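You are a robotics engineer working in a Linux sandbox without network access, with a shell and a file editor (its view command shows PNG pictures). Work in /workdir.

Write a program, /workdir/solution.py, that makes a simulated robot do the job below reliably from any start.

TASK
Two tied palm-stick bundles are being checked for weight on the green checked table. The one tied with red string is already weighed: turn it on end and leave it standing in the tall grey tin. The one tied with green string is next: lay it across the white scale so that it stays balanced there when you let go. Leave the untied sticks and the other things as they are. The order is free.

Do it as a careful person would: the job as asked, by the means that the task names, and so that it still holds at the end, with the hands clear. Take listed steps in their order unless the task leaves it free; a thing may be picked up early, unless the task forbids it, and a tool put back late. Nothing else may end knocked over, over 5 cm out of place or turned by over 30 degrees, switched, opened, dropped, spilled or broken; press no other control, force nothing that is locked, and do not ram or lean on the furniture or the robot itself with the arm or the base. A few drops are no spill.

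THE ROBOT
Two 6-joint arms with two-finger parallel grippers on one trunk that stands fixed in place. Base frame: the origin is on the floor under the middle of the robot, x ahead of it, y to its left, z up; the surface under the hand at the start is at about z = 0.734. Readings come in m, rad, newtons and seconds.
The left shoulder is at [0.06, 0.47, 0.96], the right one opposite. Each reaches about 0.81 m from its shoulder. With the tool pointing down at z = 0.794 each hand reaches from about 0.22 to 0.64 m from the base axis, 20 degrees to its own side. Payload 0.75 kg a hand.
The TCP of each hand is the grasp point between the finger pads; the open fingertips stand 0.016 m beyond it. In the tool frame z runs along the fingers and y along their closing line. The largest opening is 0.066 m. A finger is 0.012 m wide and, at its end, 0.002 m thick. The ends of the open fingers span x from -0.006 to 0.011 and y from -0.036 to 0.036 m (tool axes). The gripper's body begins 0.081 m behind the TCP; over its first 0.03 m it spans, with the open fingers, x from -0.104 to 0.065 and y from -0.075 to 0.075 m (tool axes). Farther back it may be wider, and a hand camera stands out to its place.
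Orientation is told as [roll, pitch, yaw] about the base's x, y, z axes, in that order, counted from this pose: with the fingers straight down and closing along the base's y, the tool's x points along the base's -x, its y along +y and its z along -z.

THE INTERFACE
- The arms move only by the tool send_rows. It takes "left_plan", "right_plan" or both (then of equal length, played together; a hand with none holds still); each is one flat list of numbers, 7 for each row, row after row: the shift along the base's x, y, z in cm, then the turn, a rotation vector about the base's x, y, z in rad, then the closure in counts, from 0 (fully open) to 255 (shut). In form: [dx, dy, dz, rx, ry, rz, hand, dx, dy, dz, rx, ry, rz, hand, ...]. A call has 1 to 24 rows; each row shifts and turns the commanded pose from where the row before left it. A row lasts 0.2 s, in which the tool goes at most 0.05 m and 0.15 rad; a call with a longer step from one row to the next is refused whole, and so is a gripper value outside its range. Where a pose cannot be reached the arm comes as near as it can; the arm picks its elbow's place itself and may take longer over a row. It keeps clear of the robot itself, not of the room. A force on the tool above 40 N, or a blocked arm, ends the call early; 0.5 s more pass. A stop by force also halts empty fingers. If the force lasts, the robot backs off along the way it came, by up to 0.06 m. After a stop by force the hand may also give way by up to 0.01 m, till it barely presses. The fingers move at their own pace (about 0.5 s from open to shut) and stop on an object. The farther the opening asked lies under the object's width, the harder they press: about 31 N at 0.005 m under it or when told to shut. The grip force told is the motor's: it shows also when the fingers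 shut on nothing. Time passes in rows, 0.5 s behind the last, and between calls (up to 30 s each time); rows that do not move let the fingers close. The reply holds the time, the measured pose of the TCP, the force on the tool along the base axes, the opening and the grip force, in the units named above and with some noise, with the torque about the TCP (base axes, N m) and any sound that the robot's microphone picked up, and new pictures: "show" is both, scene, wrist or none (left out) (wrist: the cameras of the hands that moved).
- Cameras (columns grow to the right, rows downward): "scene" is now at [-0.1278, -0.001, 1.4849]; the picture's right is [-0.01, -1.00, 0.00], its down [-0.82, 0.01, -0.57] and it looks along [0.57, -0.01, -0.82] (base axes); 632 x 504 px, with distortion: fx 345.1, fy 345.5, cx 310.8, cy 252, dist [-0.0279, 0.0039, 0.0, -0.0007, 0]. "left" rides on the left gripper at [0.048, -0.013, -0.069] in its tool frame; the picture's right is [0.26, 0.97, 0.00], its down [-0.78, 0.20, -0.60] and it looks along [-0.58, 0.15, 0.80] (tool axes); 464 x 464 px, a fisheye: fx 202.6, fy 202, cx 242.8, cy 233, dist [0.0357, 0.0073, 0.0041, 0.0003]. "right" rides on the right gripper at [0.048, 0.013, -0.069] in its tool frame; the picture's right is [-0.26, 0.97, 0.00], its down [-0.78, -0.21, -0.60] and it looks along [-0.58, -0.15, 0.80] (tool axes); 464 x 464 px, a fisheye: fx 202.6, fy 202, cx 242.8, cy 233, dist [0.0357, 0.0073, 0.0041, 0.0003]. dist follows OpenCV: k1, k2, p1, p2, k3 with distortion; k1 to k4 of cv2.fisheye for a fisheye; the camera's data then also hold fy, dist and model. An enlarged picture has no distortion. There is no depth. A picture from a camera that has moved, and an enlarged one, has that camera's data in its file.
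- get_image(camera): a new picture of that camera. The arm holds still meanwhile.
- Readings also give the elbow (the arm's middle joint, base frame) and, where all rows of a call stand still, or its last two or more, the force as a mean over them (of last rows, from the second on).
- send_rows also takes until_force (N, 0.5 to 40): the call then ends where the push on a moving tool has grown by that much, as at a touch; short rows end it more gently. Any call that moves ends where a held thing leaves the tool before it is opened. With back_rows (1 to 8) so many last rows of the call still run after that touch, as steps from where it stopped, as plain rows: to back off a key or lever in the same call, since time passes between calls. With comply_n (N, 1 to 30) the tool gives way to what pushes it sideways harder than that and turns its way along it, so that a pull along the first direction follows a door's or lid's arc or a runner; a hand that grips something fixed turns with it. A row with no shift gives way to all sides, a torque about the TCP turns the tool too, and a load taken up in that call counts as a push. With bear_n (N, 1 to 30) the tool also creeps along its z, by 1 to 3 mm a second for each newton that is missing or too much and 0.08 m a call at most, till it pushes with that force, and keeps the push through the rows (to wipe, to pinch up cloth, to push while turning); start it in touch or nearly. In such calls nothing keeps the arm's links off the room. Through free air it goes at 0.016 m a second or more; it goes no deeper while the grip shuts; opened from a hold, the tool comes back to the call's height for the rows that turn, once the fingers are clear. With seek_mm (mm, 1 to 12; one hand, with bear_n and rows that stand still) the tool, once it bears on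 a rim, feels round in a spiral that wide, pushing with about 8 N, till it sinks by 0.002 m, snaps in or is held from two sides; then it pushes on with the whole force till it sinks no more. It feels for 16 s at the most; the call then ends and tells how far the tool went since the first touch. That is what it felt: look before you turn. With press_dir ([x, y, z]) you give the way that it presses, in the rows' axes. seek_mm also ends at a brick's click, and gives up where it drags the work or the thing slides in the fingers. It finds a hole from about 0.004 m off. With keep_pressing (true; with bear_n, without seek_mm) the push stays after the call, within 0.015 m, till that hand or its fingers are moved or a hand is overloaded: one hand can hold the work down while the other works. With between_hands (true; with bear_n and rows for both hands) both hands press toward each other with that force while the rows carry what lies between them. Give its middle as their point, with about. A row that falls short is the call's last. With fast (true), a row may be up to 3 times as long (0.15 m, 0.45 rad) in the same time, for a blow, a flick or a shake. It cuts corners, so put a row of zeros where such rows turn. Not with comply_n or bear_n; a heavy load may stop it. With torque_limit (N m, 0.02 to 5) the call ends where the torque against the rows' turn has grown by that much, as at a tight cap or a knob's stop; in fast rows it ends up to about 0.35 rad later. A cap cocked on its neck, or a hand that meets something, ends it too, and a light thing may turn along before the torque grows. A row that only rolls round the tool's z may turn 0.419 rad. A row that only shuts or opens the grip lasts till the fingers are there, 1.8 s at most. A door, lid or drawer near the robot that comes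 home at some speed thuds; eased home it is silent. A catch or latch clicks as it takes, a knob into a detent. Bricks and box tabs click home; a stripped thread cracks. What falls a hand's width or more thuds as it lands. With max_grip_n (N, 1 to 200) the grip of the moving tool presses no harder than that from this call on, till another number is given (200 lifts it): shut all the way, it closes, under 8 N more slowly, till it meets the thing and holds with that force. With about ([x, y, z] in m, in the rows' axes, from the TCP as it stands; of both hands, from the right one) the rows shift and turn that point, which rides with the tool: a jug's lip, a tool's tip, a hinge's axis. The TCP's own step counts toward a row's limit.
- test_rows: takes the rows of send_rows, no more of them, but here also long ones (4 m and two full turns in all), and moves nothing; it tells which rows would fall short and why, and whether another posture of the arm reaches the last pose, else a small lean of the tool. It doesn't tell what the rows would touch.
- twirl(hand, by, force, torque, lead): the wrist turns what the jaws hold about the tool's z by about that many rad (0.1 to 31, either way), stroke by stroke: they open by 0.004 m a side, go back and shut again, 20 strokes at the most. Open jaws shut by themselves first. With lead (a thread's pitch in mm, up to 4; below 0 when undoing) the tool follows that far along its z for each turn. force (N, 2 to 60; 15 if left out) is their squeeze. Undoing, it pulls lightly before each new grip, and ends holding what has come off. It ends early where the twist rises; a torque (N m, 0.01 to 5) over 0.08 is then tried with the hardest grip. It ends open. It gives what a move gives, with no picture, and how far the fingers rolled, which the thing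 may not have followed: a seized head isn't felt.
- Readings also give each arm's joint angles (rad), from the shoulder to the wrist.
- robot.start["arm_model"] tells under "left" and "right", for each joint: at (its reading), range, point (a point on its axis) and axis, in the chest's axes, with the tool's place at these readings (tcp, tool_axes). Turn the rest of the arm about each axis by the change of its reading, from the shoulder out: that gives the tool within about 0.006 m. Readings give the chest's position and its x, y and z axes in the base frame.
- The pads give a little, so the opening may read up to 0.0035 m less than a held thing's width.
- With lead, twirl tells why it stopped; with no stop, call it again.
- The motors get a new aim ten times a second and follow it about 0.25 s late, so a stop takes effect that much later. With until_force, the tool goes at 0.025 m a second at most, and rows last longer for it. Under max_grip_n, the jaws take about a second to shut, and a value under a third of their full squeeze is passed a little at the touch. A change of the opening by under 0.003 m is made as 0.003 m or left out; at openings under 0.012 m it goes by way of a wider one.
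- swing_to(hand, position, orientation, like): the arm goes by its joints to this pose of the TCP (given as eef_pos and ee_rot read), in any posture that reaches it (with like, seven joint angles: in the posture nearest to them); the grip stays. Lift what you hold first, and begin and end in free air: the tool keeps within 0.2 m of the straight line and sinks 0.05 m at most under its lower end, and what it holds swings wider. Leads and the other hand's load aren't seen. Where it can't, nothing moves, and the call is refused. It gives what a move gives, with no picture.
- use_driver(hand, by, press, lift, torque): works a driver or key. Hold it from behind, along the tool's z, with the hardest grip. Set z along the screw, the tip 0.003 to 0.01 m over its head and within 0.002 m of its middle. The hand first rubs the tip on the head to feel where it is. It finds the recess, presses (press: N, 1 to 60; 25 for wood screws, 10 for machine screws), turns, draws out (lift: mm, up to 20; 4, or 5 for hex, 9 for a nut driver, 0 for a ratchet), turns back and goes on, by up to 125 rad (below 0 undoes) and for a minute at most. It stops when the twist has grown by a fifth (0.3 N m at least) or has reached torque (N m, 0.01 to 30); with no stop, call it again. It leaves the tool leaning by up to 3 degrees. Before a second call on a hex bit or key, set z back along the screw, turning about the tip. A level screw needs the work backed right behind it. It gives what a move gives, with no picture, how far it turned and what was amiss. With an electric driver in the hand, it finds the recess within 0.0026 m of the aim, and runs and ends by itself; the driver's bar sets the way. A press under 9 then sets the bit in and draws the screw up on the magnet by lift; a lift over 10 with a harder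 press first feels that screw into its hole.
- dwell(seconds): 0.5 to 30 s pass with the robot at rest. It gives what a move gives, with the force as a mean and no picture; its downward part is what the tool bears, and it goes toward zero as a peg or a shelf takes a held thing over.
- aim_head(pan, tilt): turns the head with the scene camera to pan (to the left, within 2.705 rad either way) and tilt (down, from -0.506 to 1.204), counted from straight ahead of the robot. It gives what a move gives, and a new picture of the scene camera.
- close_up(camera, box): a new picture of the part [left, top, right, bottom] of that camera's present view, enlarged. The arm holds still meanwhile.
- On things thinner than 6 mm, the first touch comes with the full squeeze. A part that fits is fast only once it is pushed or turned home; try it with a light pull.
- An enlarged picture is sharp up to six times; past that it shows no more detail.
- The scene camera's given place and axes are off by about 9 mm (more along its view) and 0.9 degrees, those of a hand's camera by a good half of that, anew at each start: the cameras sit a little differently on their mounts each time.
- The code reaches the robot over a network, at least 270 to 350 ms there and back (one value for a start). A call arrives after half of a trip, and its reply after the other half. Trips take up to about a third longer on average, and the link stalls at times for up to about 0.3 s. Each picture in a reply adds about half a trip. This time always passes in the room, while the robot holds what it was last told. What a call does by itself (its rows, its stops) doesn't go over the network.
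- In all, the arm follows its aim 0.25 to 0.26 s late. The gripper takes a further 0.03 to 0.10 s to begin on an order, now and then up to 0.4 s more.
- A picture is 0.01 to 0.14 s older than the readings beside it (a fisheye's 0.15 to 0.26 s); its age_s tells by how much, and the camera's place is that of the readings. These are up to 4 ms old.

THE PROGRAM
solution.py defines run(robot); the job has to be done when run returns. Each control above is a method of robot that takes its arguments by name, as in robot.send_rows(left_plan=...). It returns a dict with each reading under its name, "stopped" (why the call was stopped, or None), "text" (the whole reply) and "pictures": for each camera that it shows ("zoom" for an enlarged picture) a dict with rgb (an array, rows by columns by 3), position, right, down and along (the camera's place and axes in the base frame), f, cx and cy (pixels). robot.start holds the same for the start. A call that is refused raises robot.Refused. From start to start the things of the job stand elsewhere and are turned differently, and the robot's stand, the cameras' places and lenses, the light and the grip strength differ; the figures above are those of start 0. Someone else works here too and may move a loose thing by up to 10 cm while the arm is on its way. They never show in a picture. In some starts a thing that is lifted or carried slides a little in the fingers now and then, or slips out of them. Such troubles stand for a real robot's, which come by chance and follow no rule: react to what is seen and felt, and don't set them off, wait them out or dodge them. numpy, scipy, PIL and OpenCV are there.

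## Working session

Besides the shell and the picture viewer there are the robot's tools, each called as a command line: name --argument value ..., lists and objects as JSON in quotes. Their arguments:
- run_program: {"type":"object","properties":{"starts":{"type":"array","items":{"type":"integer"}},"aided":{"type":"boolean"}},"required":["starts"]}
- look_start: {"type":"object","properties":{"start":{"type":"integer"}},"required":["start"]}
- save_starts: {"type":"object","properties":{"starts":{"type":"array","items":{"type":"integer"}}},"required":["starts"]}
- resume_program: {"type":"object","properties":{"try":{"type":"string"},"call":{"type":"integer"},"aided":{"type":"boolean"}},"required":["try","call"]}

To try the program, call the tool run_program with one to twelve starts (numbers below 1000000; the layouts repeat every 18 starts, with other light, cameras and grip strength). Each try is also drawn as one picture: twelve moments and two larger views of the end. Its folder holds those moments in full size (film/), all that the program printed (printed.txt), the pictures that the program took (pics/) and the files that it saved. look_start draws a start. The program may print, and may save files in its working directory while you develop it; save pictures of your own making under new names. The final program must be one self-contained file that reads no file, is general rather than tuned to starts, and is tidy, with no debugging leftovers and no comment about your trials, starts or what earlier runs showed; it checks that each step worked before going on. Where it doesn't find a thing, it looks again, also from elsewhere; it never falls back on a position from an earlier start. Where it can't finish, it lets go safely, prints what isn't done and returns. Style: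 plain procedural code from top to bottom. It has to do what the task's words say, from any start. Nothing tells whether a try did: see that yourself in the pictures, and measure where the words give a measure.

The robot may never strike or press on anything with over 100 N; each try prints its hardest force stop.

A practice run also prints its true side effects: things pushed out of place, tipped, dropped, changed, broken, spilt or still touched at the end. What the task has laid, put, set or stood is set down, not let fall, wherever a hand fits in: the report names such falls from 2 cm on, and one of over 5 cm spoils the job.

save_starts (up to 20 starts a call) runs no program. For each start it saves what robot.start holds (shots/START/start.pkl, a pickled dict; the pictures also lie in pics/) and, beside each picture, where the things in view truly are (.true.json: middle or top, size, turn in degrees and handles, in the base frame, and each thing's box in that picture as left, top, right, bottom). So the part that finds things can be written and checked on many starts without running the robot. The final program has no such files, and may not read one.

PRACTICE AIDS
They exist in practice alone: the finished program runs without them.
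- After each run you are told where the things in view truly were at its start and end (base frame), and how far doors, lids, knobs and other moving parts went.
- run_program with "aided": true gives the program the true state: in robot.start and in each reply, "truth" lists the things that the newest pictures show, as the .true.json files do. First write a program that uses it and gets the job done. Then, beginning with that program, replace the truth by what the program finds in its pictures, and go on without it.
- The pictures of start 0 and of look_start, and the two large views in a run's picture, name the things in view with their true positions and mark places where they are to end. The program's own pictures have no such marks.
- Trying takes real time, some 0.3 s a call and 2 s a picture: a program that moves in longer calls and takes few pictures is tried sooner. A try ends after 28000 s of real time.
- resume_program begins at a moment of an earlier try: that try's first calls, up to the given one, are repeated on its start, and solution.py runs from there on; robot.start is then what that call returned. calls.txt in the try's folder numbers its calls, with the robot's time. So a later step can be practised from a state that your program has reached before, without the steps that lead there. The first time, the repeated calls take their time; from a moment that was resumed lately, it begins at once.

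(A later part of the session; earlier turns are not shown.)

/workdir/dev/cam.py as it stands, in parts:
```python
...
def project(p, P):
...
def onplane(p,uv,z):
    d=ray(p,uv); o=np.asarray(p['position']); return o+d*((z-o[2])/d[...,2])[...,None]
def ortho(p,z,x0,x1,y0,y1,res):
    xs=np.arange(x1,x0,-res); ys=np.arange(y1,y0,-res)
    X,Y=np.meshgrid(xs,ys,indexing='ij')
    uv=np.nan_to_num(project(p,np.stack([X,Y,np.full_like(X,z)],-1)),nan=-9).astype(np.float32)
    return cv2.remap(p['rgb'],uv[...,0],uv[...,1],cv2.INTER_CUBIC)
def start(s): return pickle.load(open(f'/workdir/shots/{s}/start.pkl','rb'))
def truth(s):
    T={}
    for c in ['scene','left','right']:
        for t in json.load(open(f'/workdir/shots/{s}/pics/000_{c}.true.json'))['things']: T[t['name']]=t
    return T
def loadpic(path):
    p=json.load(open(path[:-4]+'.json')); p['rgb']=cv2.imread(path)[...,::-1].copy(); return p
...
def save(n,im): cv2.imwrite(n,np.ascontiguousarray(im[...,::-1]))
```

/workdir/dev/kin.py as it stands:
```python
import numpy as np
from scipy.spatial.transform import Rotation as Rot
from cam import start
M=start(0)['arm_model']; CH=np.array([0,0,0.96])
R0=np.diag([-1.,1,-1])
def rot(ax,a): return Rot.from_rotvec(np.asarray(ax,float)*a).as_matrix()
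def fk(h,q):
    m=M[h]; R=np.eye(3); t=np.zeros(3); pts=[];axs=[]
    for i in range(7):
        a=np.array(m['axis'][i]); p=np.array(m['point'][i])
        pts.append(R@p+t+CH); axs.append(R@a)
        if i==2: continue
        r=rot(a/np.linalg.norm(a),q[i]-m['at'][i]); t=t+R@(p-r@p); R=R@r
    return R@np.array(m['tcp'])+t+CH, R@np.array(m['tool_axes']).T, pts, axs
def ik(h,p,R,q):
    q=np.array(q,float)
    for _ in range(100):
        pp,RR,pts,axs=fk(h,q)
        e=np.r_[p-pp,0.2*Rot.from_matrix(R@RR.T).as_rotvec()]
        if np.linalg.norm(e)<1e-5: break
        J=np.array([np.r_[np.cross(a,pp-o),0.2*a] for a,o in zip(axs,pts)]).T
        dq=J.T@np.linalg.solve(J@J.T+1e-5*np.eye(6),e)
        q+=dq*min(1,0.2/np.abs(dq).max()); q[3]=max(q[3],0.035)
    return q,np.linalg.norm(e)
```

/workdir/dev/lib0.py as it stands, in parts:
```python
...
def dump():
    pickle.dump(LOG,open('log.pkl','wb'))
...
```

View /tmp/a.png

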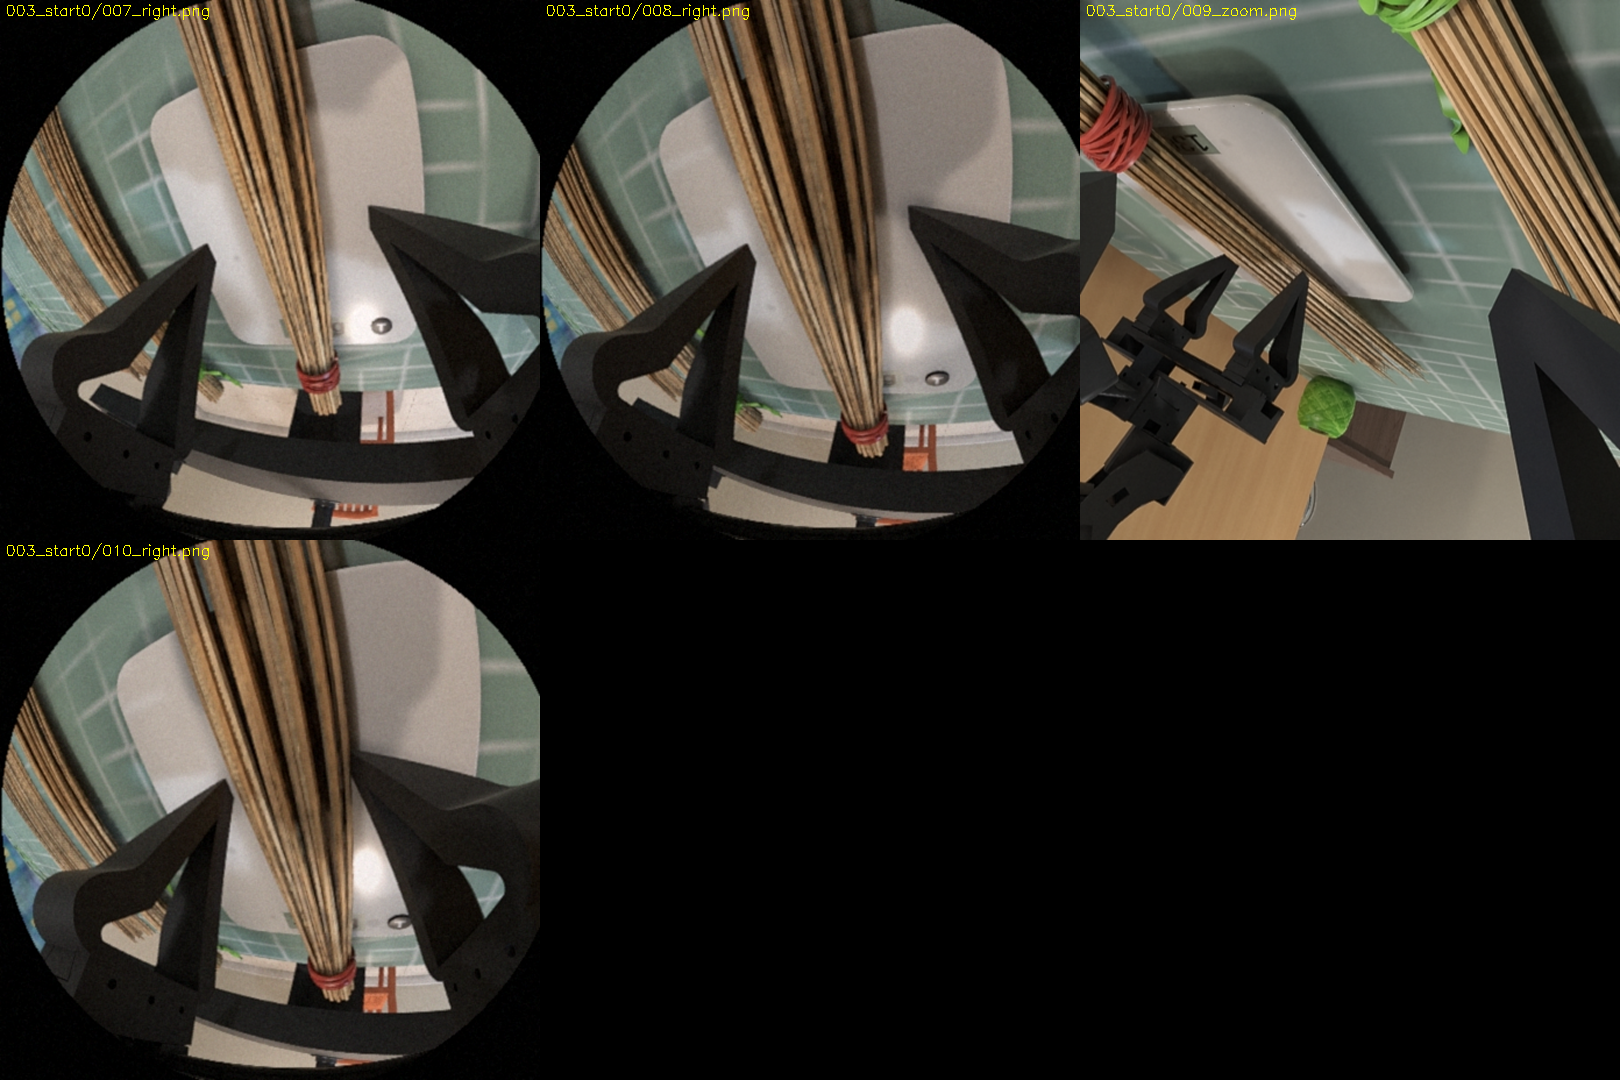

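View /tmp/b.png

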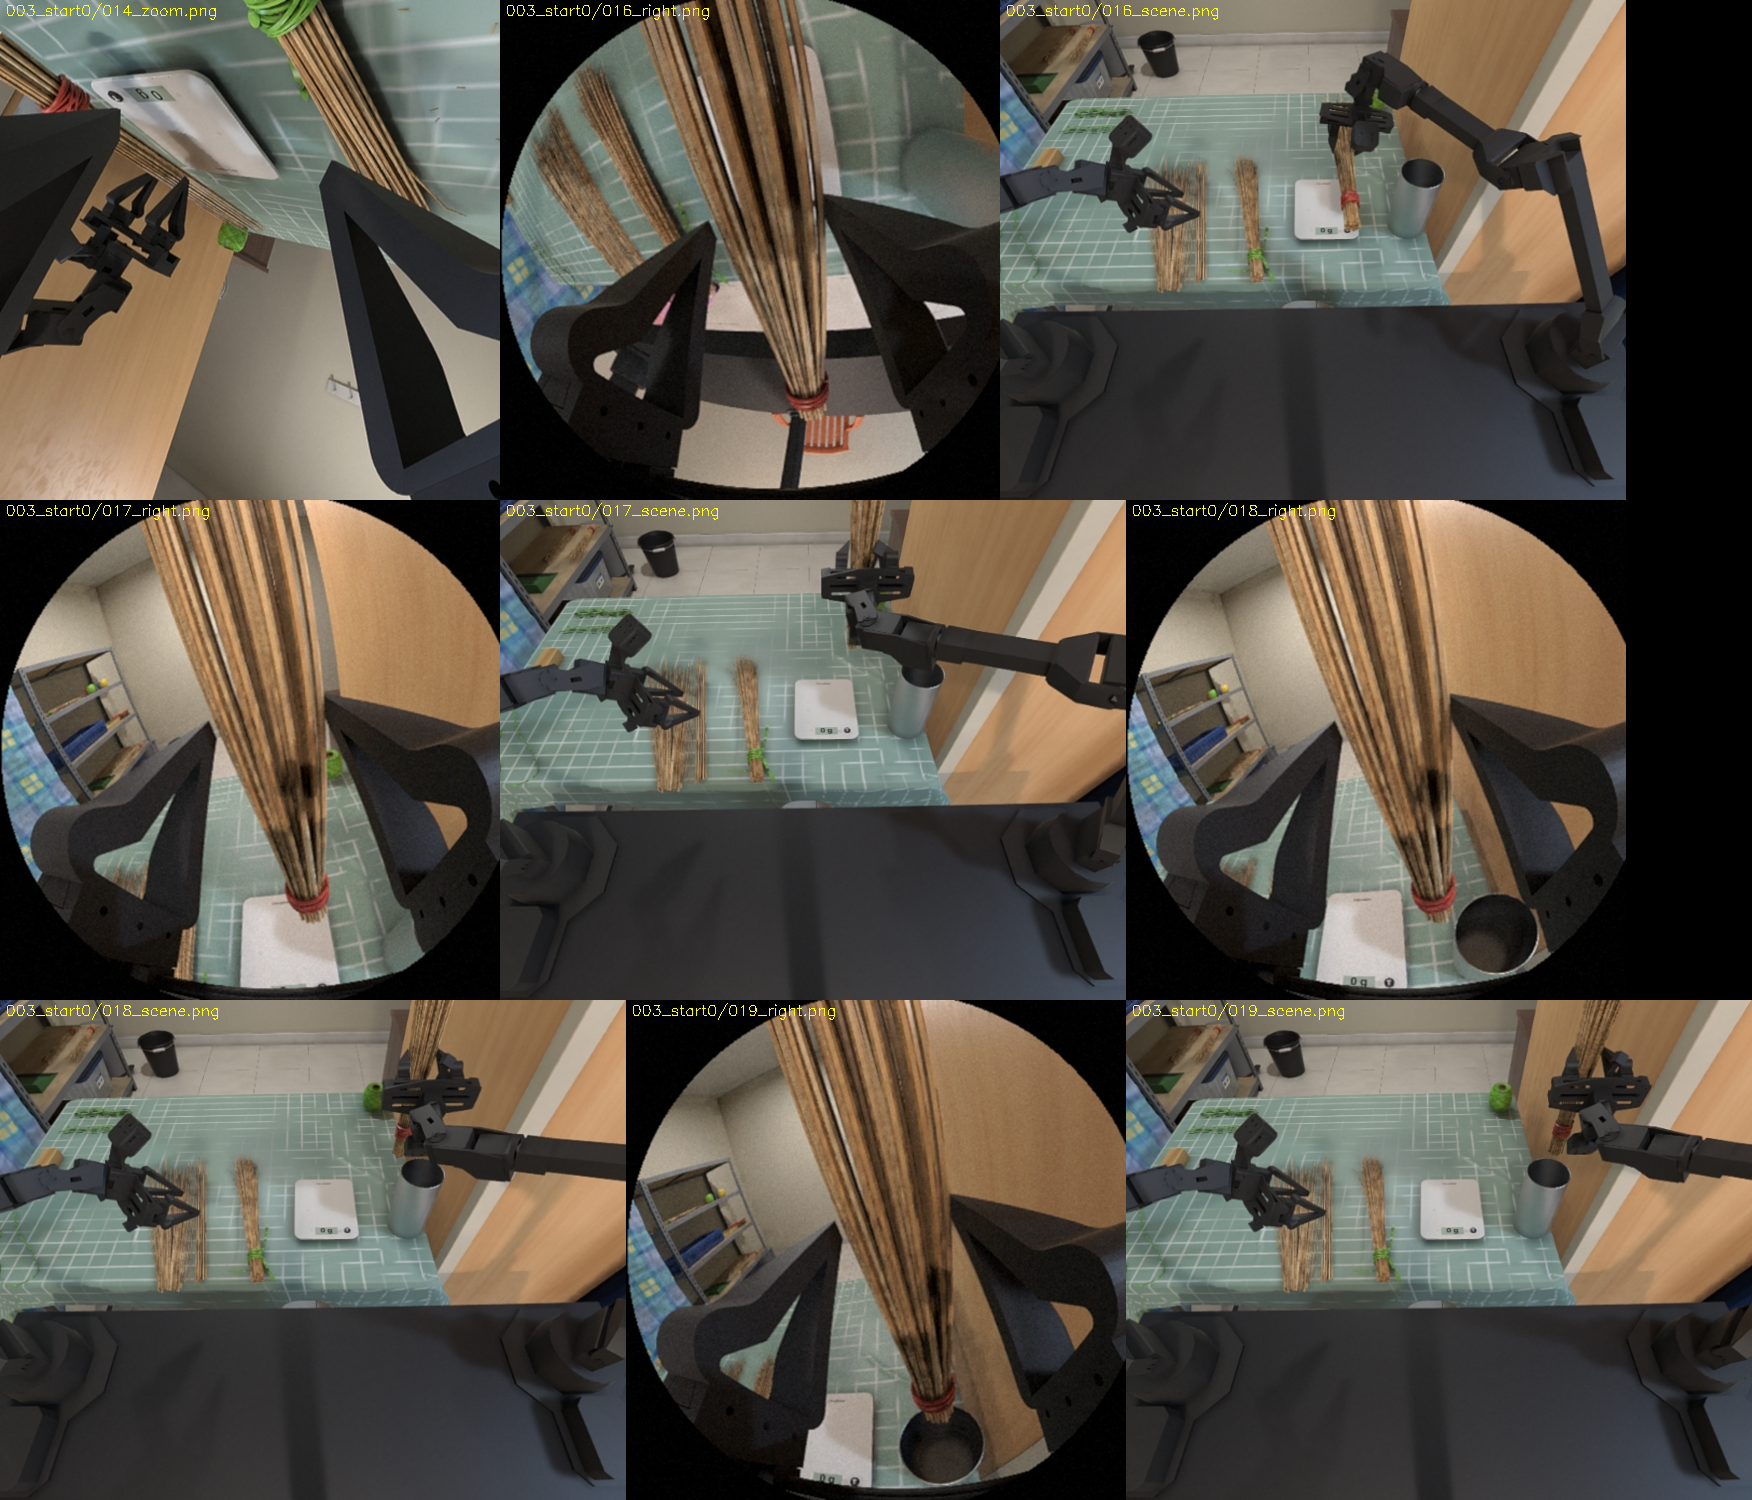

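```bash
cd /workdir/dev; cat ../runs/003_start0/printed.txt | cut -c1-260 | head -12; python3 -c "
from cam import *
tiles=[]
for s in range(18):
    d=start(s); row=[]
    for h in ('left','right'):
        p=d['pictures'][h]; im=p['rgb'].copy()
        from scipy.spatial.transform import Rotation as Rot
        R=Rot.from_euler('xyz',d[h+'_ee_rot']).as_matrix()@np.diag([-1.,1,-1]); t=np.array(d[h+'_eef_pos'])
        for sy in (-1,1):
            pts=np.array([[x,sy*0.033,0.016] for x in (-0.006,0.006)])
            uv=project(p,t+pts@R.T); c=uv.mean(0).round().astype(int)
            tile=cv2.resize(im[c[1]-30:c[1]+30,c[0]-30:c[0]+30],None,fx=2.5,fy=2.5,interpolation=cv2.INTER_CUBIC)
            for u in uv: cv2.circle(tile,tuple(((u-c+30.5)*2.5).astype(int)),2,(255,0,255),-1)
            row.append(tile)
    tiles.append(np.hstack(row))
save('/tmp/a.png',np.vstack([np.hstack(tiles[i:i+3]) for i in range(0,18,3)]))
"
```

```text
left aside left t 2.1 cmd [0.3  0.3  1.05] err [-0.9 -1.6  0.9] rot [-0.1  0.9 -0.1] F [10.3, -7.5, 6.1] M [0.14, 0.34, 0.01] w 0.0659 0.1 q [0.62, -0.199, 0.0, 1.82, 0.003, 1.543, 0.618] None
turn1 right t 5.4 cmd [ 0.38 -0.12  1.05] err [-2.6 -1.6  1. ] rot [-0.2  1.6 -0.5] F [-16.3, -16.4, -9.8] M [0.02, -0.15, -0.04] w 0.0659 0.0 q [0.824, 0.428, 0.0, 1.002, 0.017, 1.735, -0.735] None
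turn2 right t 8.6 cmd [ 0.48 -0.08  0.95] err [-4.9 -4.7 -0.4] rot [-2.1  1.7 -0.2] F [-17.6, -15.1, -2.7] M [-0.37, 0.23, 0.02] w 0.0659 0.1 q [0.724, 0.595, 0.0, 1.086, 0.072, 1.206, -2.409] None
left look left t 11.3 cmd [0.33 0.16 0.86] err [-1.9 17.7 28.5] rot [1.3 5.2 4.2] F [-0.8, -1.7, 3.0] M [0.33, 0.05, 0.26] w 0.0659 0.0 q [0.86, 0.009, 0.0, 2.379, -0.86, 0.082, 1.002] None
low right t 12.9 cmd [ 0.548 -0.055  0.82 ] err [-6.5 -5.1 -3. ] rot [-2.   1.6 -0.1] F [-25.4, -19.3, 0.5] M [0.17, -0.38, -0.03] w 0.0659 0.1 q [0.681, 1.019, 0.0, 0.744, 0.089, 1.121, -2.466] None
lower right t 14.8 cmd [ 0.553 -0.046  0.787] err [-3.7 -5.9 -1.5] rot [-1.7  1.5 -0.1] F [-28.6, -22.3, 1.8] M [0.29, -0.33, 0.03] w 0.0659 0.1 q [0.682, 1.134, 0.0, 0.62, 0.089, 1.127, -2.463] None
shut right t 17.3 cmd [ 0.553 -0.046  0.787] err [-4.3 -4.9 -1.7] rot [-1.8  1.7  0. ] F [-27.1, -22.3, 1.1] M [0.31, -0.35, -0.02] w 0.0492 31.2 q [0.684, 1.138, 0.0, 0.614, 0.091, 1.131, -2.464] None
    TRUE red-tied stick bundle {'centre': [0.573, -0.054, 0.775], 'yaw': -90.0, 'tilt': 1, 'foot_top_z': [0.754, 0.796]}
lift right t 19.6 cmd [ 0.53 -0.06  0.85] err [ -5.1  -7.9 -27.7] rot [-3.2  3.4  0. ] F [27.1, 21.1, -4.8] M [-0.18, 0.3, 0.04] w 0.0492 31.0 q [0.688, 0.953, 0.0, 0.848, 0.089, 1.121, -2.459] None
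    TRUE red-tied stick bundle {'centre': [0.549, -0.071, 0.811], 'yaw': -90.0, 'tilt': 1, 'foot_top_z': [0.791, 0.832]}
left look left t 22.4 cmd [0.3 0.2 1. ] err [-6.  17.6 16.8] rot [3.6 5.7 3.7] F [-1.1, -1.6, -8.1] M [-0.09, -0.29, 0.07] w 0.0659 0.2 q [0.686, -0.44, 0.0, 2.337, 0.464, 0.557, -0.583] None
lift2 right t 24.8 cmd [ 0.5  -0.08  1.  ] err [ -1.5  -3.  -29.3] rot [-3.5  3.8 -0.1] F [-2.3, -2.0, -10.6] M [0.37, -0.19, 0.02] w 0.0492 31.4 q [0.696, 0.724, 0.0, 0.78, 0.08, 1.424, -2.423] None
```

View /tmp/a.png

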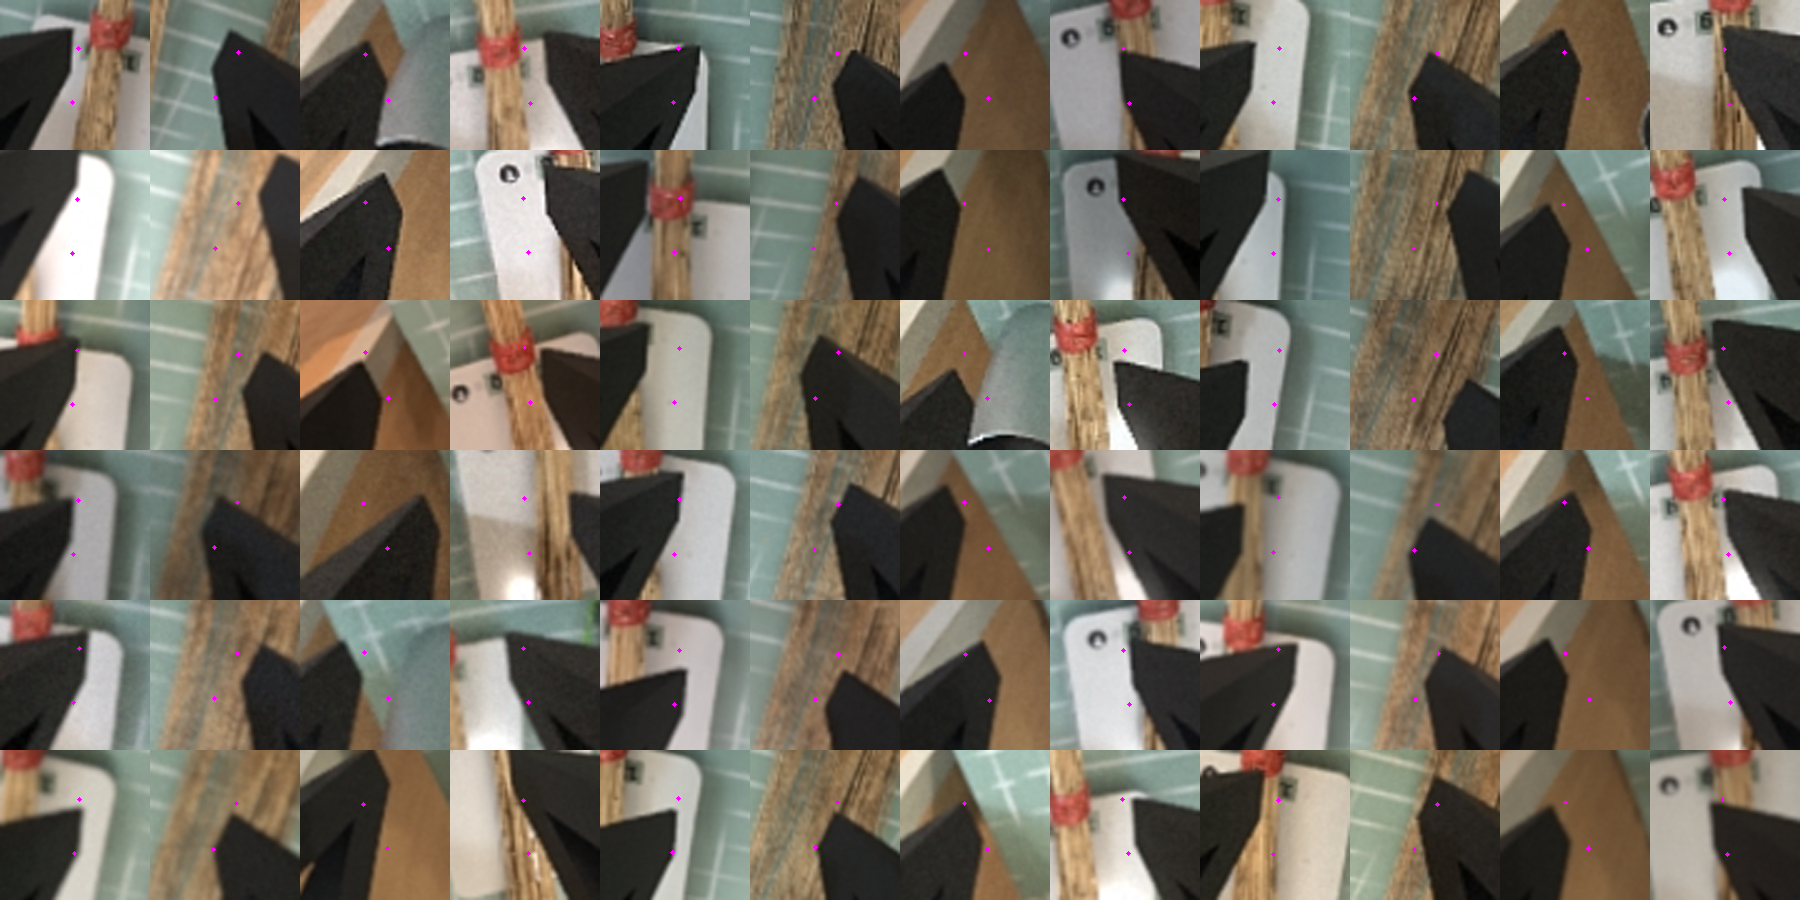

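```bash
cd /workdir/dev; cat > fing.py <<'E'
from cam import *
from scipy.spatial.transform import Rotation as Rot
from scipy.optimize import least_squares, minimize
from scipy.ndimage import map_coordinates
np.set_printoptions(precision=4,suppress=True)
R0=np.diag([-1.,1,-1])
def toolcam(d,h,p):
    R=Rot.from_euler('xyz',d[h+'_ee_rot']).as_matrix()@R0; t=np.array(d[h+'_eef_pos'])
    q=dict(p); q['position']=R.T@(p['position']-t)
    for k in ('right','down','along'): q[k]=R.T@p[k]
    return q
data=[]
for s in range(18):
    d=start(s)
    for h in ('left','right'):
        p=toolcam(d,h,d['pictures'][h]); g=p['rgb'].max(2).astype(np.float32)
        ref=np.percentile(g[130:260,140:350],75)
        m=(cv2.GaussianBlur(g,(0,0),0.8)<0.42*ref).astype(np.uint8)
        m=cv2.morphologyEx(m,cv2.MORPH_OPEN,np.ones((2,2),np.uint8))
        n,lab=cv2.connectedComponents(m)
        pts=[]
        for sy in (-1,1):
            c=project(p,[0,sy*0.033,0.016]); seed=project(p,[0,sy*0.042,-0.02]).astype(int)
            l=np.bincount(lab[seed[1]-10:seed[1]+10,seed[0]-10:seed[0]+10].ravel())[1:].argmax()+1
            cs=max(cv2.findContours((lab==l).astype(np.uint8),cv2.RETR_EXTERNAL,cv2.CHAIN_APPROX_NONE)[0],key=len)[:,0].astype(float)
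            cs=np.argwhere((lab==l)&(cv2.erode((lab==l).astype(np.uint8),np.ones((3,3)))==0))[:,::-1].astype(float)
            cs=cs[np.linalg.norm(cs-c,axis=1)<70]
            top=cs[np.argmax(cs@np.array([-sy*0.6,-0.8]))]
            pts.append((top,cs[np.linalg.norm(cs-top,axis=1)<42]))
        data.append((s,h,p,pts))
im=np.zeros((400,1600,3),np.uint8)
for s,h,p,pts in data:
    for k,(top,cs) in enumerate(pts):
        o=np.array([200+400*(k+2*(h=='right')),100])
        for c in cs: cv2.circle(im,tuple(((c-top)*4+o).astype(int)),1,(255,255,255),-1)
for h in ('left','right'):
    for k in (0,1):
        T=np.array([pts[k][0] for s,hh,p,pts in data if hh==h]); p=[p for s,hh,p,pts in data if hh==h][0]
        print(h,k,T.mean(0),T.std(0),onplane(p,T.mean(0),0.016))
save('/tmp/a.png',im)
pickle.dump(data,open('/tmp/fing.pkl','wb'))
E
python3 fing.py
```

```text
left 0 [174.7778 180.7222] [6.8032 8.7038] [ 0.0068 -0.0346  0.016 ]
left 1 [312.2222 213.6111] [7.0754 7.2964] [0.0065 0.0352 0.016 ]
right 0 [170.3889 206.1111] [15.2211 16.6763] [ 0.0113 -0.0341  0.016 ]
right 1 [311.5    180.1667] [6.4053 6.6604] [0.0071 0.0347 0.016 ]
```

View /tmp/a.png

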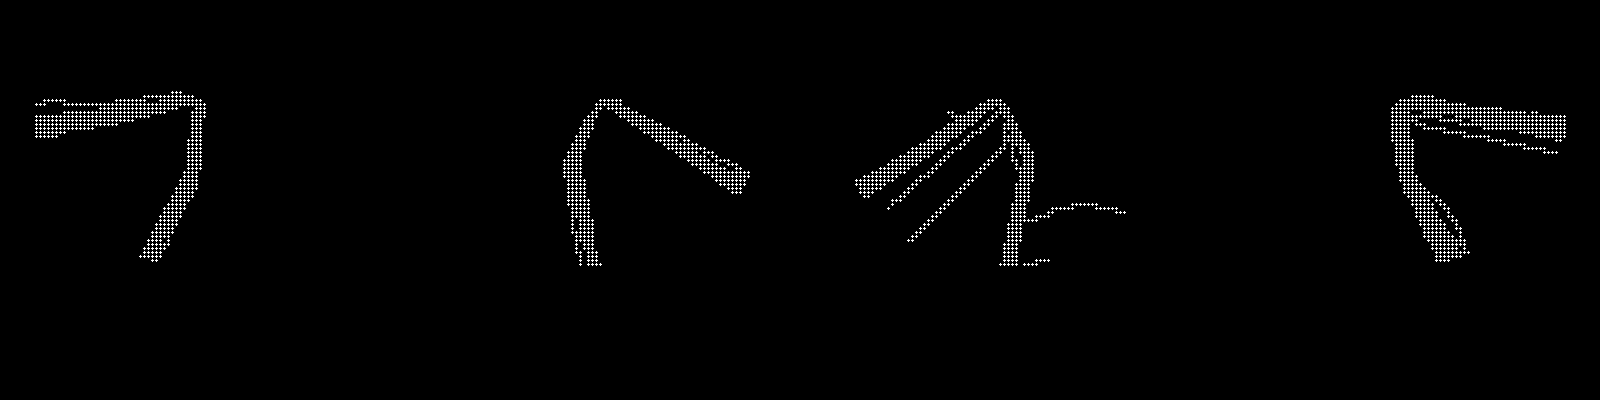

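```bash
cd /workdir/dev; cat > fing2.py <<'E'
from cam import *
from scipy.optimize import least_squares, minimize
from scipy.ndimage import map_coordinates
np.set_printoptions(precision=4,suppress=True)
data=pickle.load(open('/tmp/fing.pkl','rb'))
def segd(P,a,b):
    t=np.clip((P-a)@(b-a)/((b-a)@(b-a)),0,1); return np.linalg.norm(P-a-t[:,None]*(b-a),axis=1)
def outline(v):
    return np.array([[v[0],v[1],-0.005],[v[2],v[3],0.016],[v[4],v[5],0.016],[v[6],v[7],-0.005]])
def res(x):
    O=outline(x[:8]); out=[]
    for i,(s,h,p,pts) in enumerate(data):
        t=x[8+3*i:11+3*i]
        for sy,(top,cs) in zip((-1,1),pts):
            uv=project(p,O*[1,sy,1]-t); cs=cs[np.linalg.norm(cs-top,axis=1)<32][::2]
            out.append(np.min([segd(cs,uv[j],uv[j+1]) for j in range(3)],0))
        out.append(t/0.003*0.5)
    return np.concatenate(out)
x0=[0.012,0.045,0.0067,0.0348,-0.004,0.033,-0.008,0.033]
for s,h,p,pts in data:
    r=least_squares(lambda t:np.r_[np.concatenate([project(p,np.array([0.0067,sy*0.0348,0.016])-t)-top for sy,(top,cs) in zip((-1,1),pts)]),t*300],np.zeros(3),loss='soft_l1'); x0+=list(r.x)
r=least_squares(res,x0,loss='cauchy',x_scale=0.001,max_nfev=25)
print(outline(r.x[:8])); T=r.x[8:].reshape(-1,3); print(T.mean(0),T.std(0),np.abs(T).max(0), np.median(np.abs(r.fun)))
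pickle.dump(T,open('/tmp/T.pkl','wb'))
E
time python3 fing2.py
```

```text
[[ 0.0109  0.0469 -0.005 ]
 [ 0.008   0.0338  0.016 ]
 [-0.0016  0.034   0.016 ]
 [-0.0099  0.0367 -0.005 ]]
[-0.0003 -0.0003  0.0009] [0.0042 0.003  0.0056] [0.012  0.0116 0.0157] 0.3919982013629634
real	0m17.165s
user	0m19.378s
sys	0m0.120s
```

```bash
cd /workdir/dev; cat > col.py <<'E'
from cam import *
np.set_printoptions(precision=2,suppress=True)
tiles=[]
for s in range(18):
    d=start(s); y0=truth(s)['bundle scale pan']['top'][1]
    for c in ('scene','left','right'):
        p=d['pictures'][c]
        im=ortho(p,0.76,0.3,0.85,y0-0.2,y0+0.45,0.002).astype(float)
        L=np.log(im+4); a=L[...,0]-L[...,1]; b=L[...,2]-L[...,1]; ok=im.max(2)>50
        cl=ok&(a<np.percentile(a[ok],40))
        print(s,c,'cloth',round(np.median(a[cl]),2),round(np.median(b[cl]),2),np.median(im[cl],0),end=' | ')
        H,_,_=np.histogram2d(-b[ok],a[ok],bins=190,range=[[-0.5,1.4],[-0.7,1.2]])
        t=cv2.applyColorMap(np.clip(np.log1p(H)*45,0,255).astype(np.uint8),cv2.COLORMAP_INFERNO)[...,::-1].copy()
        cv2.line(t,(70,0),(70,190),(80,80,80)); cv2.line(t,(0,50),(190,50),(80,80,80)); cv2.putText(t,f'{s}{c}',(100,15),0,0.4,(255,255,255))
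        tiles.append(t)
    print()
save('/tmp/a.png',np.vstack([np.hstack(tiles[i:i+9]) for i in range(0,54,9)]))
E
python3 col.py
```

```text
0 scene cloth -0.12 -0.06 [126. 142. 135.] | 0 left cloth -0.13 -0.05 [115. 133. 126.] | 0 right cloth -0.1 -0.08 [127. 141. 128.] | 
1 scene cloth -0.14 -0.07 [103. 119. 111.] | 1 left cloth -0.19 -0.04 [107. 131. 125.] | 1 right cloth -0.15 -0.05 [ 95. 112. 106.] | 
2 scene cloth -0.16 -0.07 [ 94. 113. 105.] | 2 left cloth -0.15 -0.08 [112. 132. 120.] | 2 right cloth -0.15 -0.09 [111. 129. 116.] | 
3 scene cloth -0.13 -0.02 [157. 183. 180.] | 3 left cloth -0.09 -0.04 [182. 203. 194.] | 3 right cloth -0.12 -0.05 [150. 169. 159.] | 
4 scene cloth -0.15 -0.07 [113. 132. 121.] | 4 left cloth -0.15 -0.06 [103. 120. 111.] | 4 right cloth -0.16 -0.09 [ 87. 104.  93.] | 
5 scene cloth -0.1 -0.11 [114. 127. 112.] | 5 left cloth -0.19 -0.06 [ 96. 119. 112.] | 5 right cloth -0.16 -0.07 [100. 119. 109.] | 
6 scene cloth -0.1 -0.08 [120. 133. 121.] | 6 left cloth -0.09 -0.1 [142. 157. 141.] | 6 right cloth -0.01 -0.16 [129. 130. 107.] | 
7 scene cloth -0.13 -0.07 [134. 154. 143.] | 7 left cloth -0.12 -0.12 [120. 136. 120.] | 7 right cloth -0.13 -0.1 [130. 149. 134.] | 
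8 scene cloth -0.11 -0.06 [118. 137. 129.] | 8 left cloth -0.13 -0.07 [119. 137. 128.] | 8 right cloth -0.14 -0.07 [121. 142. 132.] | 
9 scene cloth -0.1 -0.1 [122. 138. 123.] | 9 left cloth -0.13 -0.05 [104. 120. 113.] | 9 right cloth -0.1 -0.11 [114. 128. 113.] | 
10 scene cloth -0.14 -0.04 [120. 140. 134.] | 10 left cloth -0.15 -0.05 [126. 147. 140.] | 10 right cloth -0.11 -0.08 [124. 139. 128.] | 
11 scene cloth -0.11 -0.06 [113. 128. 121.] | 11 left cloth -0.15 -0.06 [114. 133. 125.] | 11 right cloth -0.13 -0.07 [131. 150. 139.] | 
12 scene cloth -0.07 -0.05 [142. 153. 145.] | 12 left cloth -0.12 -0.05 [137. 156. 147.] | 12 right cloth -0.13 -0.08 [133. 151. 138.] | 
13 scene cloth -0.12 -0.02 [149. 172. 170.] | 13 left cloth -0.09 -0.06 [138. 152. 145.] | 13 right cloth -0.15 -0.04 [137. 160. 153.] | 
14 scene cloth -0.08 -0.08 [102. 112. 103.] | 14 left cloth -0.1 -0.08 [140. 156. 143.] | 14 right cloth -0.13 -0.08 [108. 123. 111.] | 
15 scene cloth -0.1 -0.09 [146. 165. 152.] | 15 left cloth -0.11 -0.1 [144. 162. 146.] | 15 right cloth -0.09 -0.13 [144. 160. 141.] | 
16 scene cloth -0.09 -0.1 [110. 123. 112.] | 16 left cloth -0.12 -0.1 [137. 155. 139.] | 16 right cloth -0.11 -0.09 [145. 161. 146.] | 
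17 scene cloth -0.13 -0.09 [126. 147. 134.] | 17 left cloth -0.09 -0.15 [143. 158. 136.] | 17 right cloth -0.12 -0.12 [115. 130. 114.] | 
```

View /tmp/a.png

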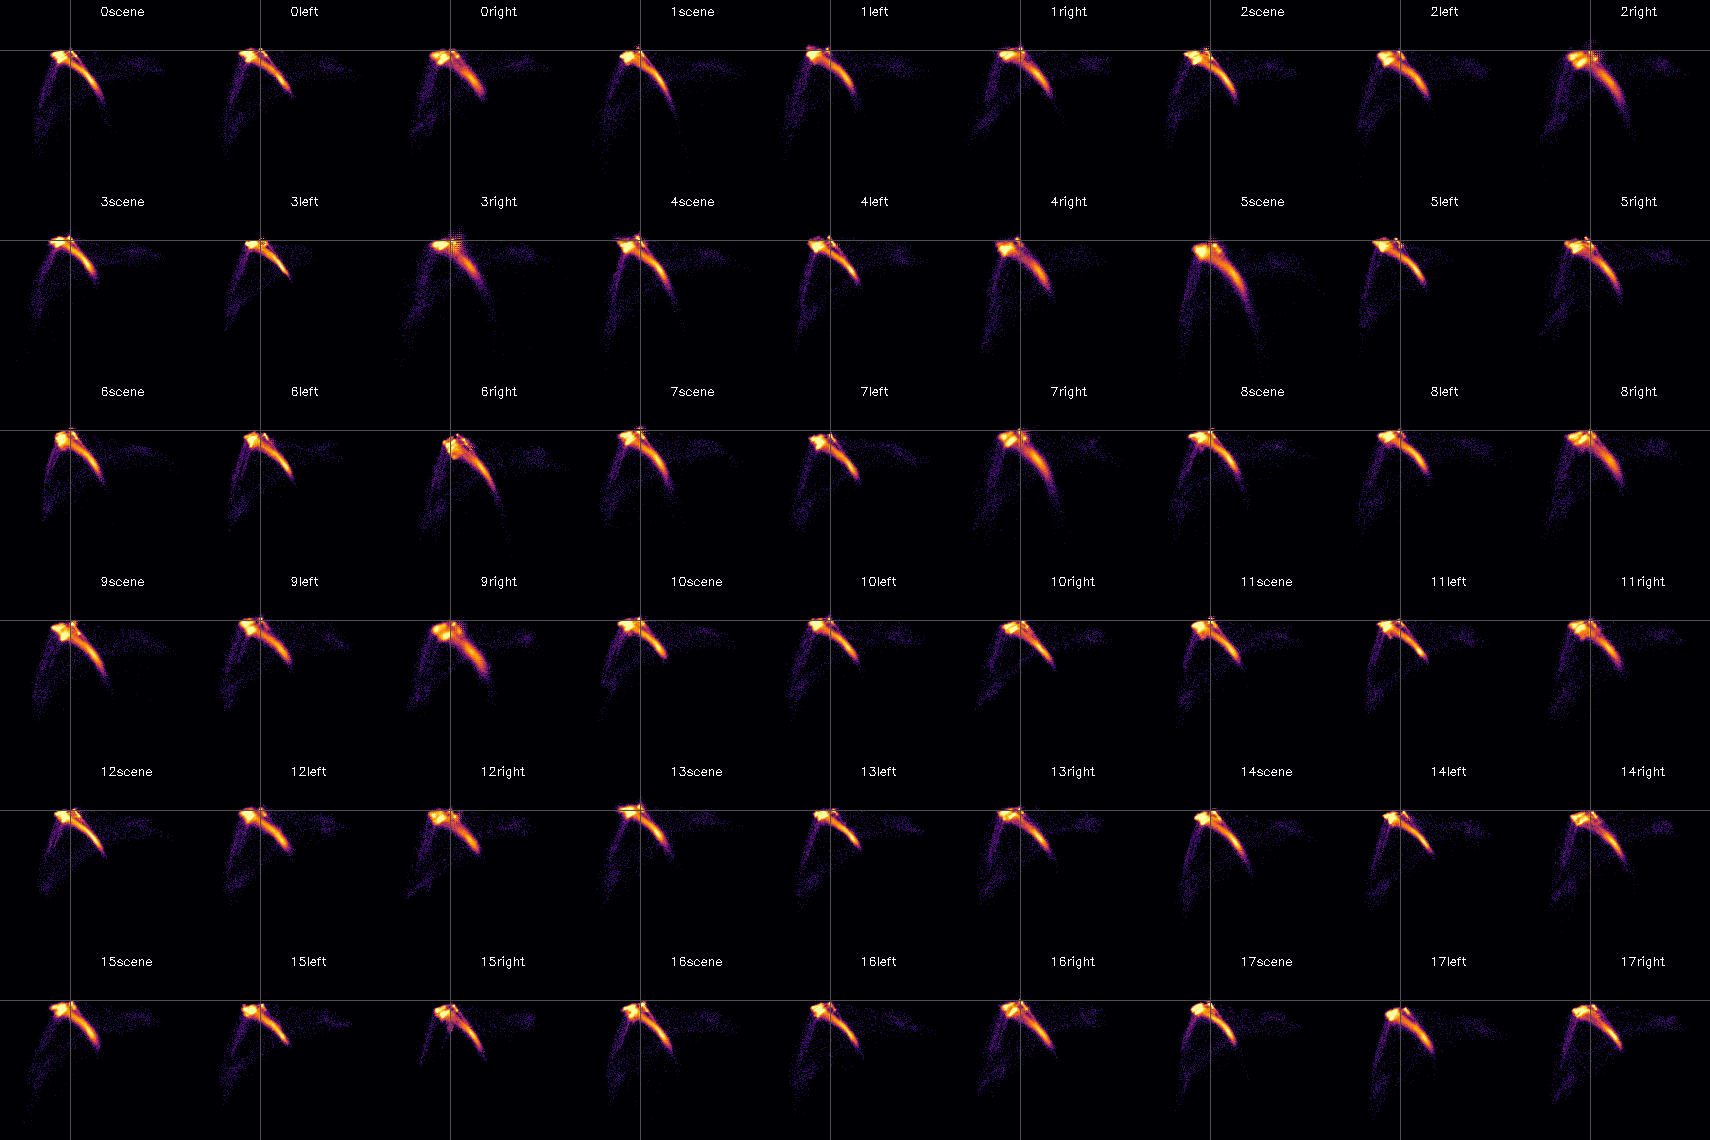

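```bash
cd /workdir/dev; cat > prof.py <<'E'
from cam import *
from scipy.ndimage import gaussian_filter1d
np.set_printoptions(precision=4,suppress=True,linewidth=200)
d='/workdir/runs/002_start0/pics/'
def prof(f,z,B,res=0.0004):
    im=ortho(loadpic(d+f+'.png'),z,*B,res).astype(np.float32)
    im=cv2.GaussianBlur(im,(0,0),1.0)
    w=np.clip((np.log((im[...,0]+4)/(im[...,2]+4))-0.12)/0.3,0,1)
    for x in np.arange(B[0]+0.01,B[1],0.02):
        r=int((B[1]-x)/res); row=w[max(r-4,0):r+5].mean(0); k=np.where(row>0.5)[0]
        if len(k)>3: print(f,round(x,3),'half',round((k[-1]-k[0]+1)*res/2,4),'mid',round(B[3]-(k[-1]+k[0])/2*res,4))
prof('005_zoom',0.775,(0.33,0.55,-0.105,-0.01))
prof('006_zoom',0.775,(0.53,0.82,-0.12,-0.0))
prof('004_zoom',0.758,(0.48,0.76,0.12,0.25))
prof('007_zoom',0.758,(0.28,0.5,0.113,0.2))
E
python3 prof.py
```

```text
005_zoom 0.34 half 0.0166 mid -0.058
005_zoom 0.36 half 0.016 mid -0.0582
005_zoom 0.38 half 0.0162 mid -0.0572
005_zoom 0.4 half 0.0196 mid -0.0582
005_zoom 0.42 half 0.0188 mid -0.0594
005_zoom 0.44 half 0.0168 mid -0.0578
005_zoom 0.46 half 0.0178 mid -0.0576
005_zoom 0.48 half 0.019 mid -0.0576
005_zoom 0.5 half 0.0206 mid -0.058
005_zoom 0.52 half 0.0218 mid -0.058
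005_zoom 0.54 half 0.0232 mid -0.0582
006_zoom 0.54 half 0.023 mid -0.058
006_zoom 0.56 half 0.0246 mid -0.058
006_zoom 0.58 half 0.0258 mid -0.058
006_zoom 0.6 half 0.0272 mid -0.0578
006_zoom 0.62 half 0.0286 mid -0.058
006_zoom 0.64 half 0.03 mid -0.0578
006_zoom 0.66 half 0.031 mid -0.0576
006_zoom 0.68 half 0.0324 mid -0.0574
006_zoom 0.7 half 0.0338 mid -0.0576
006_zoom 0.72 half 0.0352 mid -0.0574
006_zoom 0.74 half 0.0368 mid -0.0574
006_zoom 0.76 half 0.039 mid -0.0576
006_zoom 0.78 half 0.0408 mid -0.0578
006_zoom 0.8 half 0.0262 mid -0.044
004_zoom 0.49 half 0.0218 mid 0.15
004_zoom 0.51 half 0.0232 mid 0.153
004_zoom 0.53 half 0.0242 mid 0.1564
004_zoom 0.55 half 0.0256 mid 0.1598
004_zoom 0.57 half 0.0268 mid 0.1626
004_zoom 0.59 half 0.0296 mid 0.1674
004_zoom 0.61 half 0.032 mid 0.1714
004_zoom 0.63 half 0.0346 mid 0.176
004_zoom 0.65 half 0.0312 mid 0.1754
004_zoom 0.67 half 0.0324 mid 0.1782
004_zoom 0.69 half 0.032 mid 0.1798
004_zoom 0.71 half 0.024 mid 0.1858
004_zoom 0.73 half 0.019 mid 0.1928
007_zoom 0.29 half 0.0104 mid 0.1234
007_zoom 0.31 half 0.012 mid 0.125
007_zoom 0.33 half 0.0134 mid 0.1264
007_zoom 0.35 half 0.0168 mid 0.1298
007_zoom 0.37 half 0.0172 mid 0.1302
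007_zoom 0.39 half 0.0172 mid 0.133
007_zoom 0.41 half 0.0178 mid 0.1364
007_zoom 0.43 half 0.019 mid 0.1396
007_zoom 0.45 half 0.0202 mid 0.1428
007_zoom 0.47 half 0.0212 mid 0.1458
007_zoom 0.49 half 0.0222 mid 0.1492
```

```bash
cd /workdir/dev; cat > fr.py <<'E'
from kin import *
import re,ast,sys
np.set_printoptions(precision=3,suppress=True,linewidth=200)
for run in ('002','003'):
    prev=np.array(M['right']['at'])
    for l in open(f'/workdir/runs/{run}_start0/printed.txt'):
        m=re.match(r'(.*) right t \S+ cmd \[(.*?)\] err \[(.*?)\] rot \[(.*?)\] F (\[.*?\]) M (\[.*?\]).* q (\[.*?\])',l)
        if not m: continue
        err=np.array(m[3].split(),float)/1000; rv=np.radians(np.array(m[4].split(),float)); q=np.array(ast.literal_eval(m[7]))
        p,R,_,_=fk('right',q)
        qc,e=ik('right',p-err,Rot.from_rotvec(-rv).as_matrix()@R,q)
        cmd=np.array(m[2].split(),float)
        print(f'{m[1]:12s}','dq',np.delete(q-prev,2),'cmd-meas',np.delete(qc-q,2),'fkerr',((p-cmd-err)*1000).round(1),m[5]); prev=q
E
python3 fr.py
```

```text
right aside  dq [-0.273 -0.505  0.458  0.001  0.041 -0.274] cmd-meas [-0.011 -0.019  0.025 -0.004 -0.002 -0.012] fkerr [ 0.1  0.1 -0. ] [8.1, 8.7, 8.3]
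turn1        dq [ 0.018  0.787 -0.673  0.019 -0.101 -1.534] cmd-meas [ 0.01  -0.002  0.011 -0.019 -0.027 -0.006] fkerr [ 0.1 -0.4  0. ] [-16.5, -18.5, -13.2]
turn2        dq [-0.066  0.108  0.171  0.053 -0.574 -1.644] cmd-meas [-0.    -0.008  0.036  0.011 -0.055 -0.01 ] fkerr [-0.1  0.3 -0.3] [4.4, 4.2, 7.2]
hover        dq [-0.042  0.299 -0.192  0.015 -0.08  -0.058] cmd-meas [-0.003  0.002 -0.     0.016 -0.05  -0.011] fkerr [-0.4  0.4  0. ] [-21.8, -15.9, 0.2]
still        dq [-0.002  0.007 -0.011  0.002 -0.002  0.   ] cmd-meas [-0.002 -0.007  0.015  0.014 -0.054 -0.01 ] fkerr [ 0.2 -0.2 -0.3] [-14.1, -11.9, 1.4]
low          dq [ 0.     0.148 -0.134  0.    -0.012 -0.002] cmd-meas [ 0.001  0.002 -0.006  0.012 -0.042 -0.005] fkerr [ 0.2 -0.3 -0.1] [-24.9, -20.1, 2.0]
turn1        dq [-0.22   0.223 -0.114  0.018 -0.098 -1.777] cmd-meas [ 0.006 -0.007  0.014 -0.018 -0.028 -0.006] fkerr [ 0.2 -0.5 -0.3] [-16.3, -16.4, -9.8]
turn2        dq [-0.1    0.167  0.084  0.055 -0.529 -1.674] cmd-meas [-0.003 -0.007  0.021  0.012 -0.059 -0.013] fkerr [ 0.1 -0.4 -0.3] [-17.6, -15.1, -2.7]
low          dq [-0.043  0.424 -0.342  0.017 -0.085 -0.057] cmd-meas [-0.004 -0.001  0.     0.014 -0.042 -0.012] fkerr [-0.3  0.5 -0.2] [-25.4, -19.3, 0.5]
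lower        dq [ 0.001  0.115 -0.124  0.     0.006  0.003] cmd-meas [ 0.002 -0.005  0.013  0.009 -0.047 -0.007] fkerr [ 0.3 -0.   0.5] [-28.6, -22.3, 1.8]
shut         dq [ 0.002  0.004 -0.006  0.002  0.004 -0.001] cmd-meas [ 0.    -0.012  0.027  0.009 -0.058 -0.007] fkerr [-0.2  0.3  0.1] [-27.1, -22.3, 1.1]
lift         dq [ 0.004 -0.185  0.234 -0.002 -0.01   0.005] cmd-meas [ 0.003 -0.061  0.038  0.008 -0.059 -0.004] fkerr [-0.1  0.6  0.2] [27.1, 21.1, -4.8]
lift2        dq [ 0.008 -0.229 -0.068 -0.009  0.303  0.036] cmd-meas [ 0.001 -0.07   0.043  0.005 -0.063 -0.006] fkerr [0.3 0.1 0.1] [-2.3, -2.0, -10.6]
up           dq [ 0.301 -0.387  0.686 -1.942 -0.363  1.186] cmd-meas [-0.007 -0.015  0.021 -0.054  0.004  0.046] fkerr [-0.   0.4 -0.6] [7.2, 9.5, 2.7]
near         dq [-0.074 -0.309  0.433 -0.098 -0.014  0.15 ] cmd-meas [-0.008 -0.03   0.03  -0.057 -0.003  0.054] fkerr [ 0.1 -0.2  0.5] [8.1, 14.9, -1.5]
over         dq [-0.139 -0.164  0.178 -0.094 -0.112  0.087] cmd-meas [-0.011 -0.026  0.031 -0.065  0.001  0.061] fkerr [0.1 0.3 0.3] [9.9, 12.0, -0.5]
```

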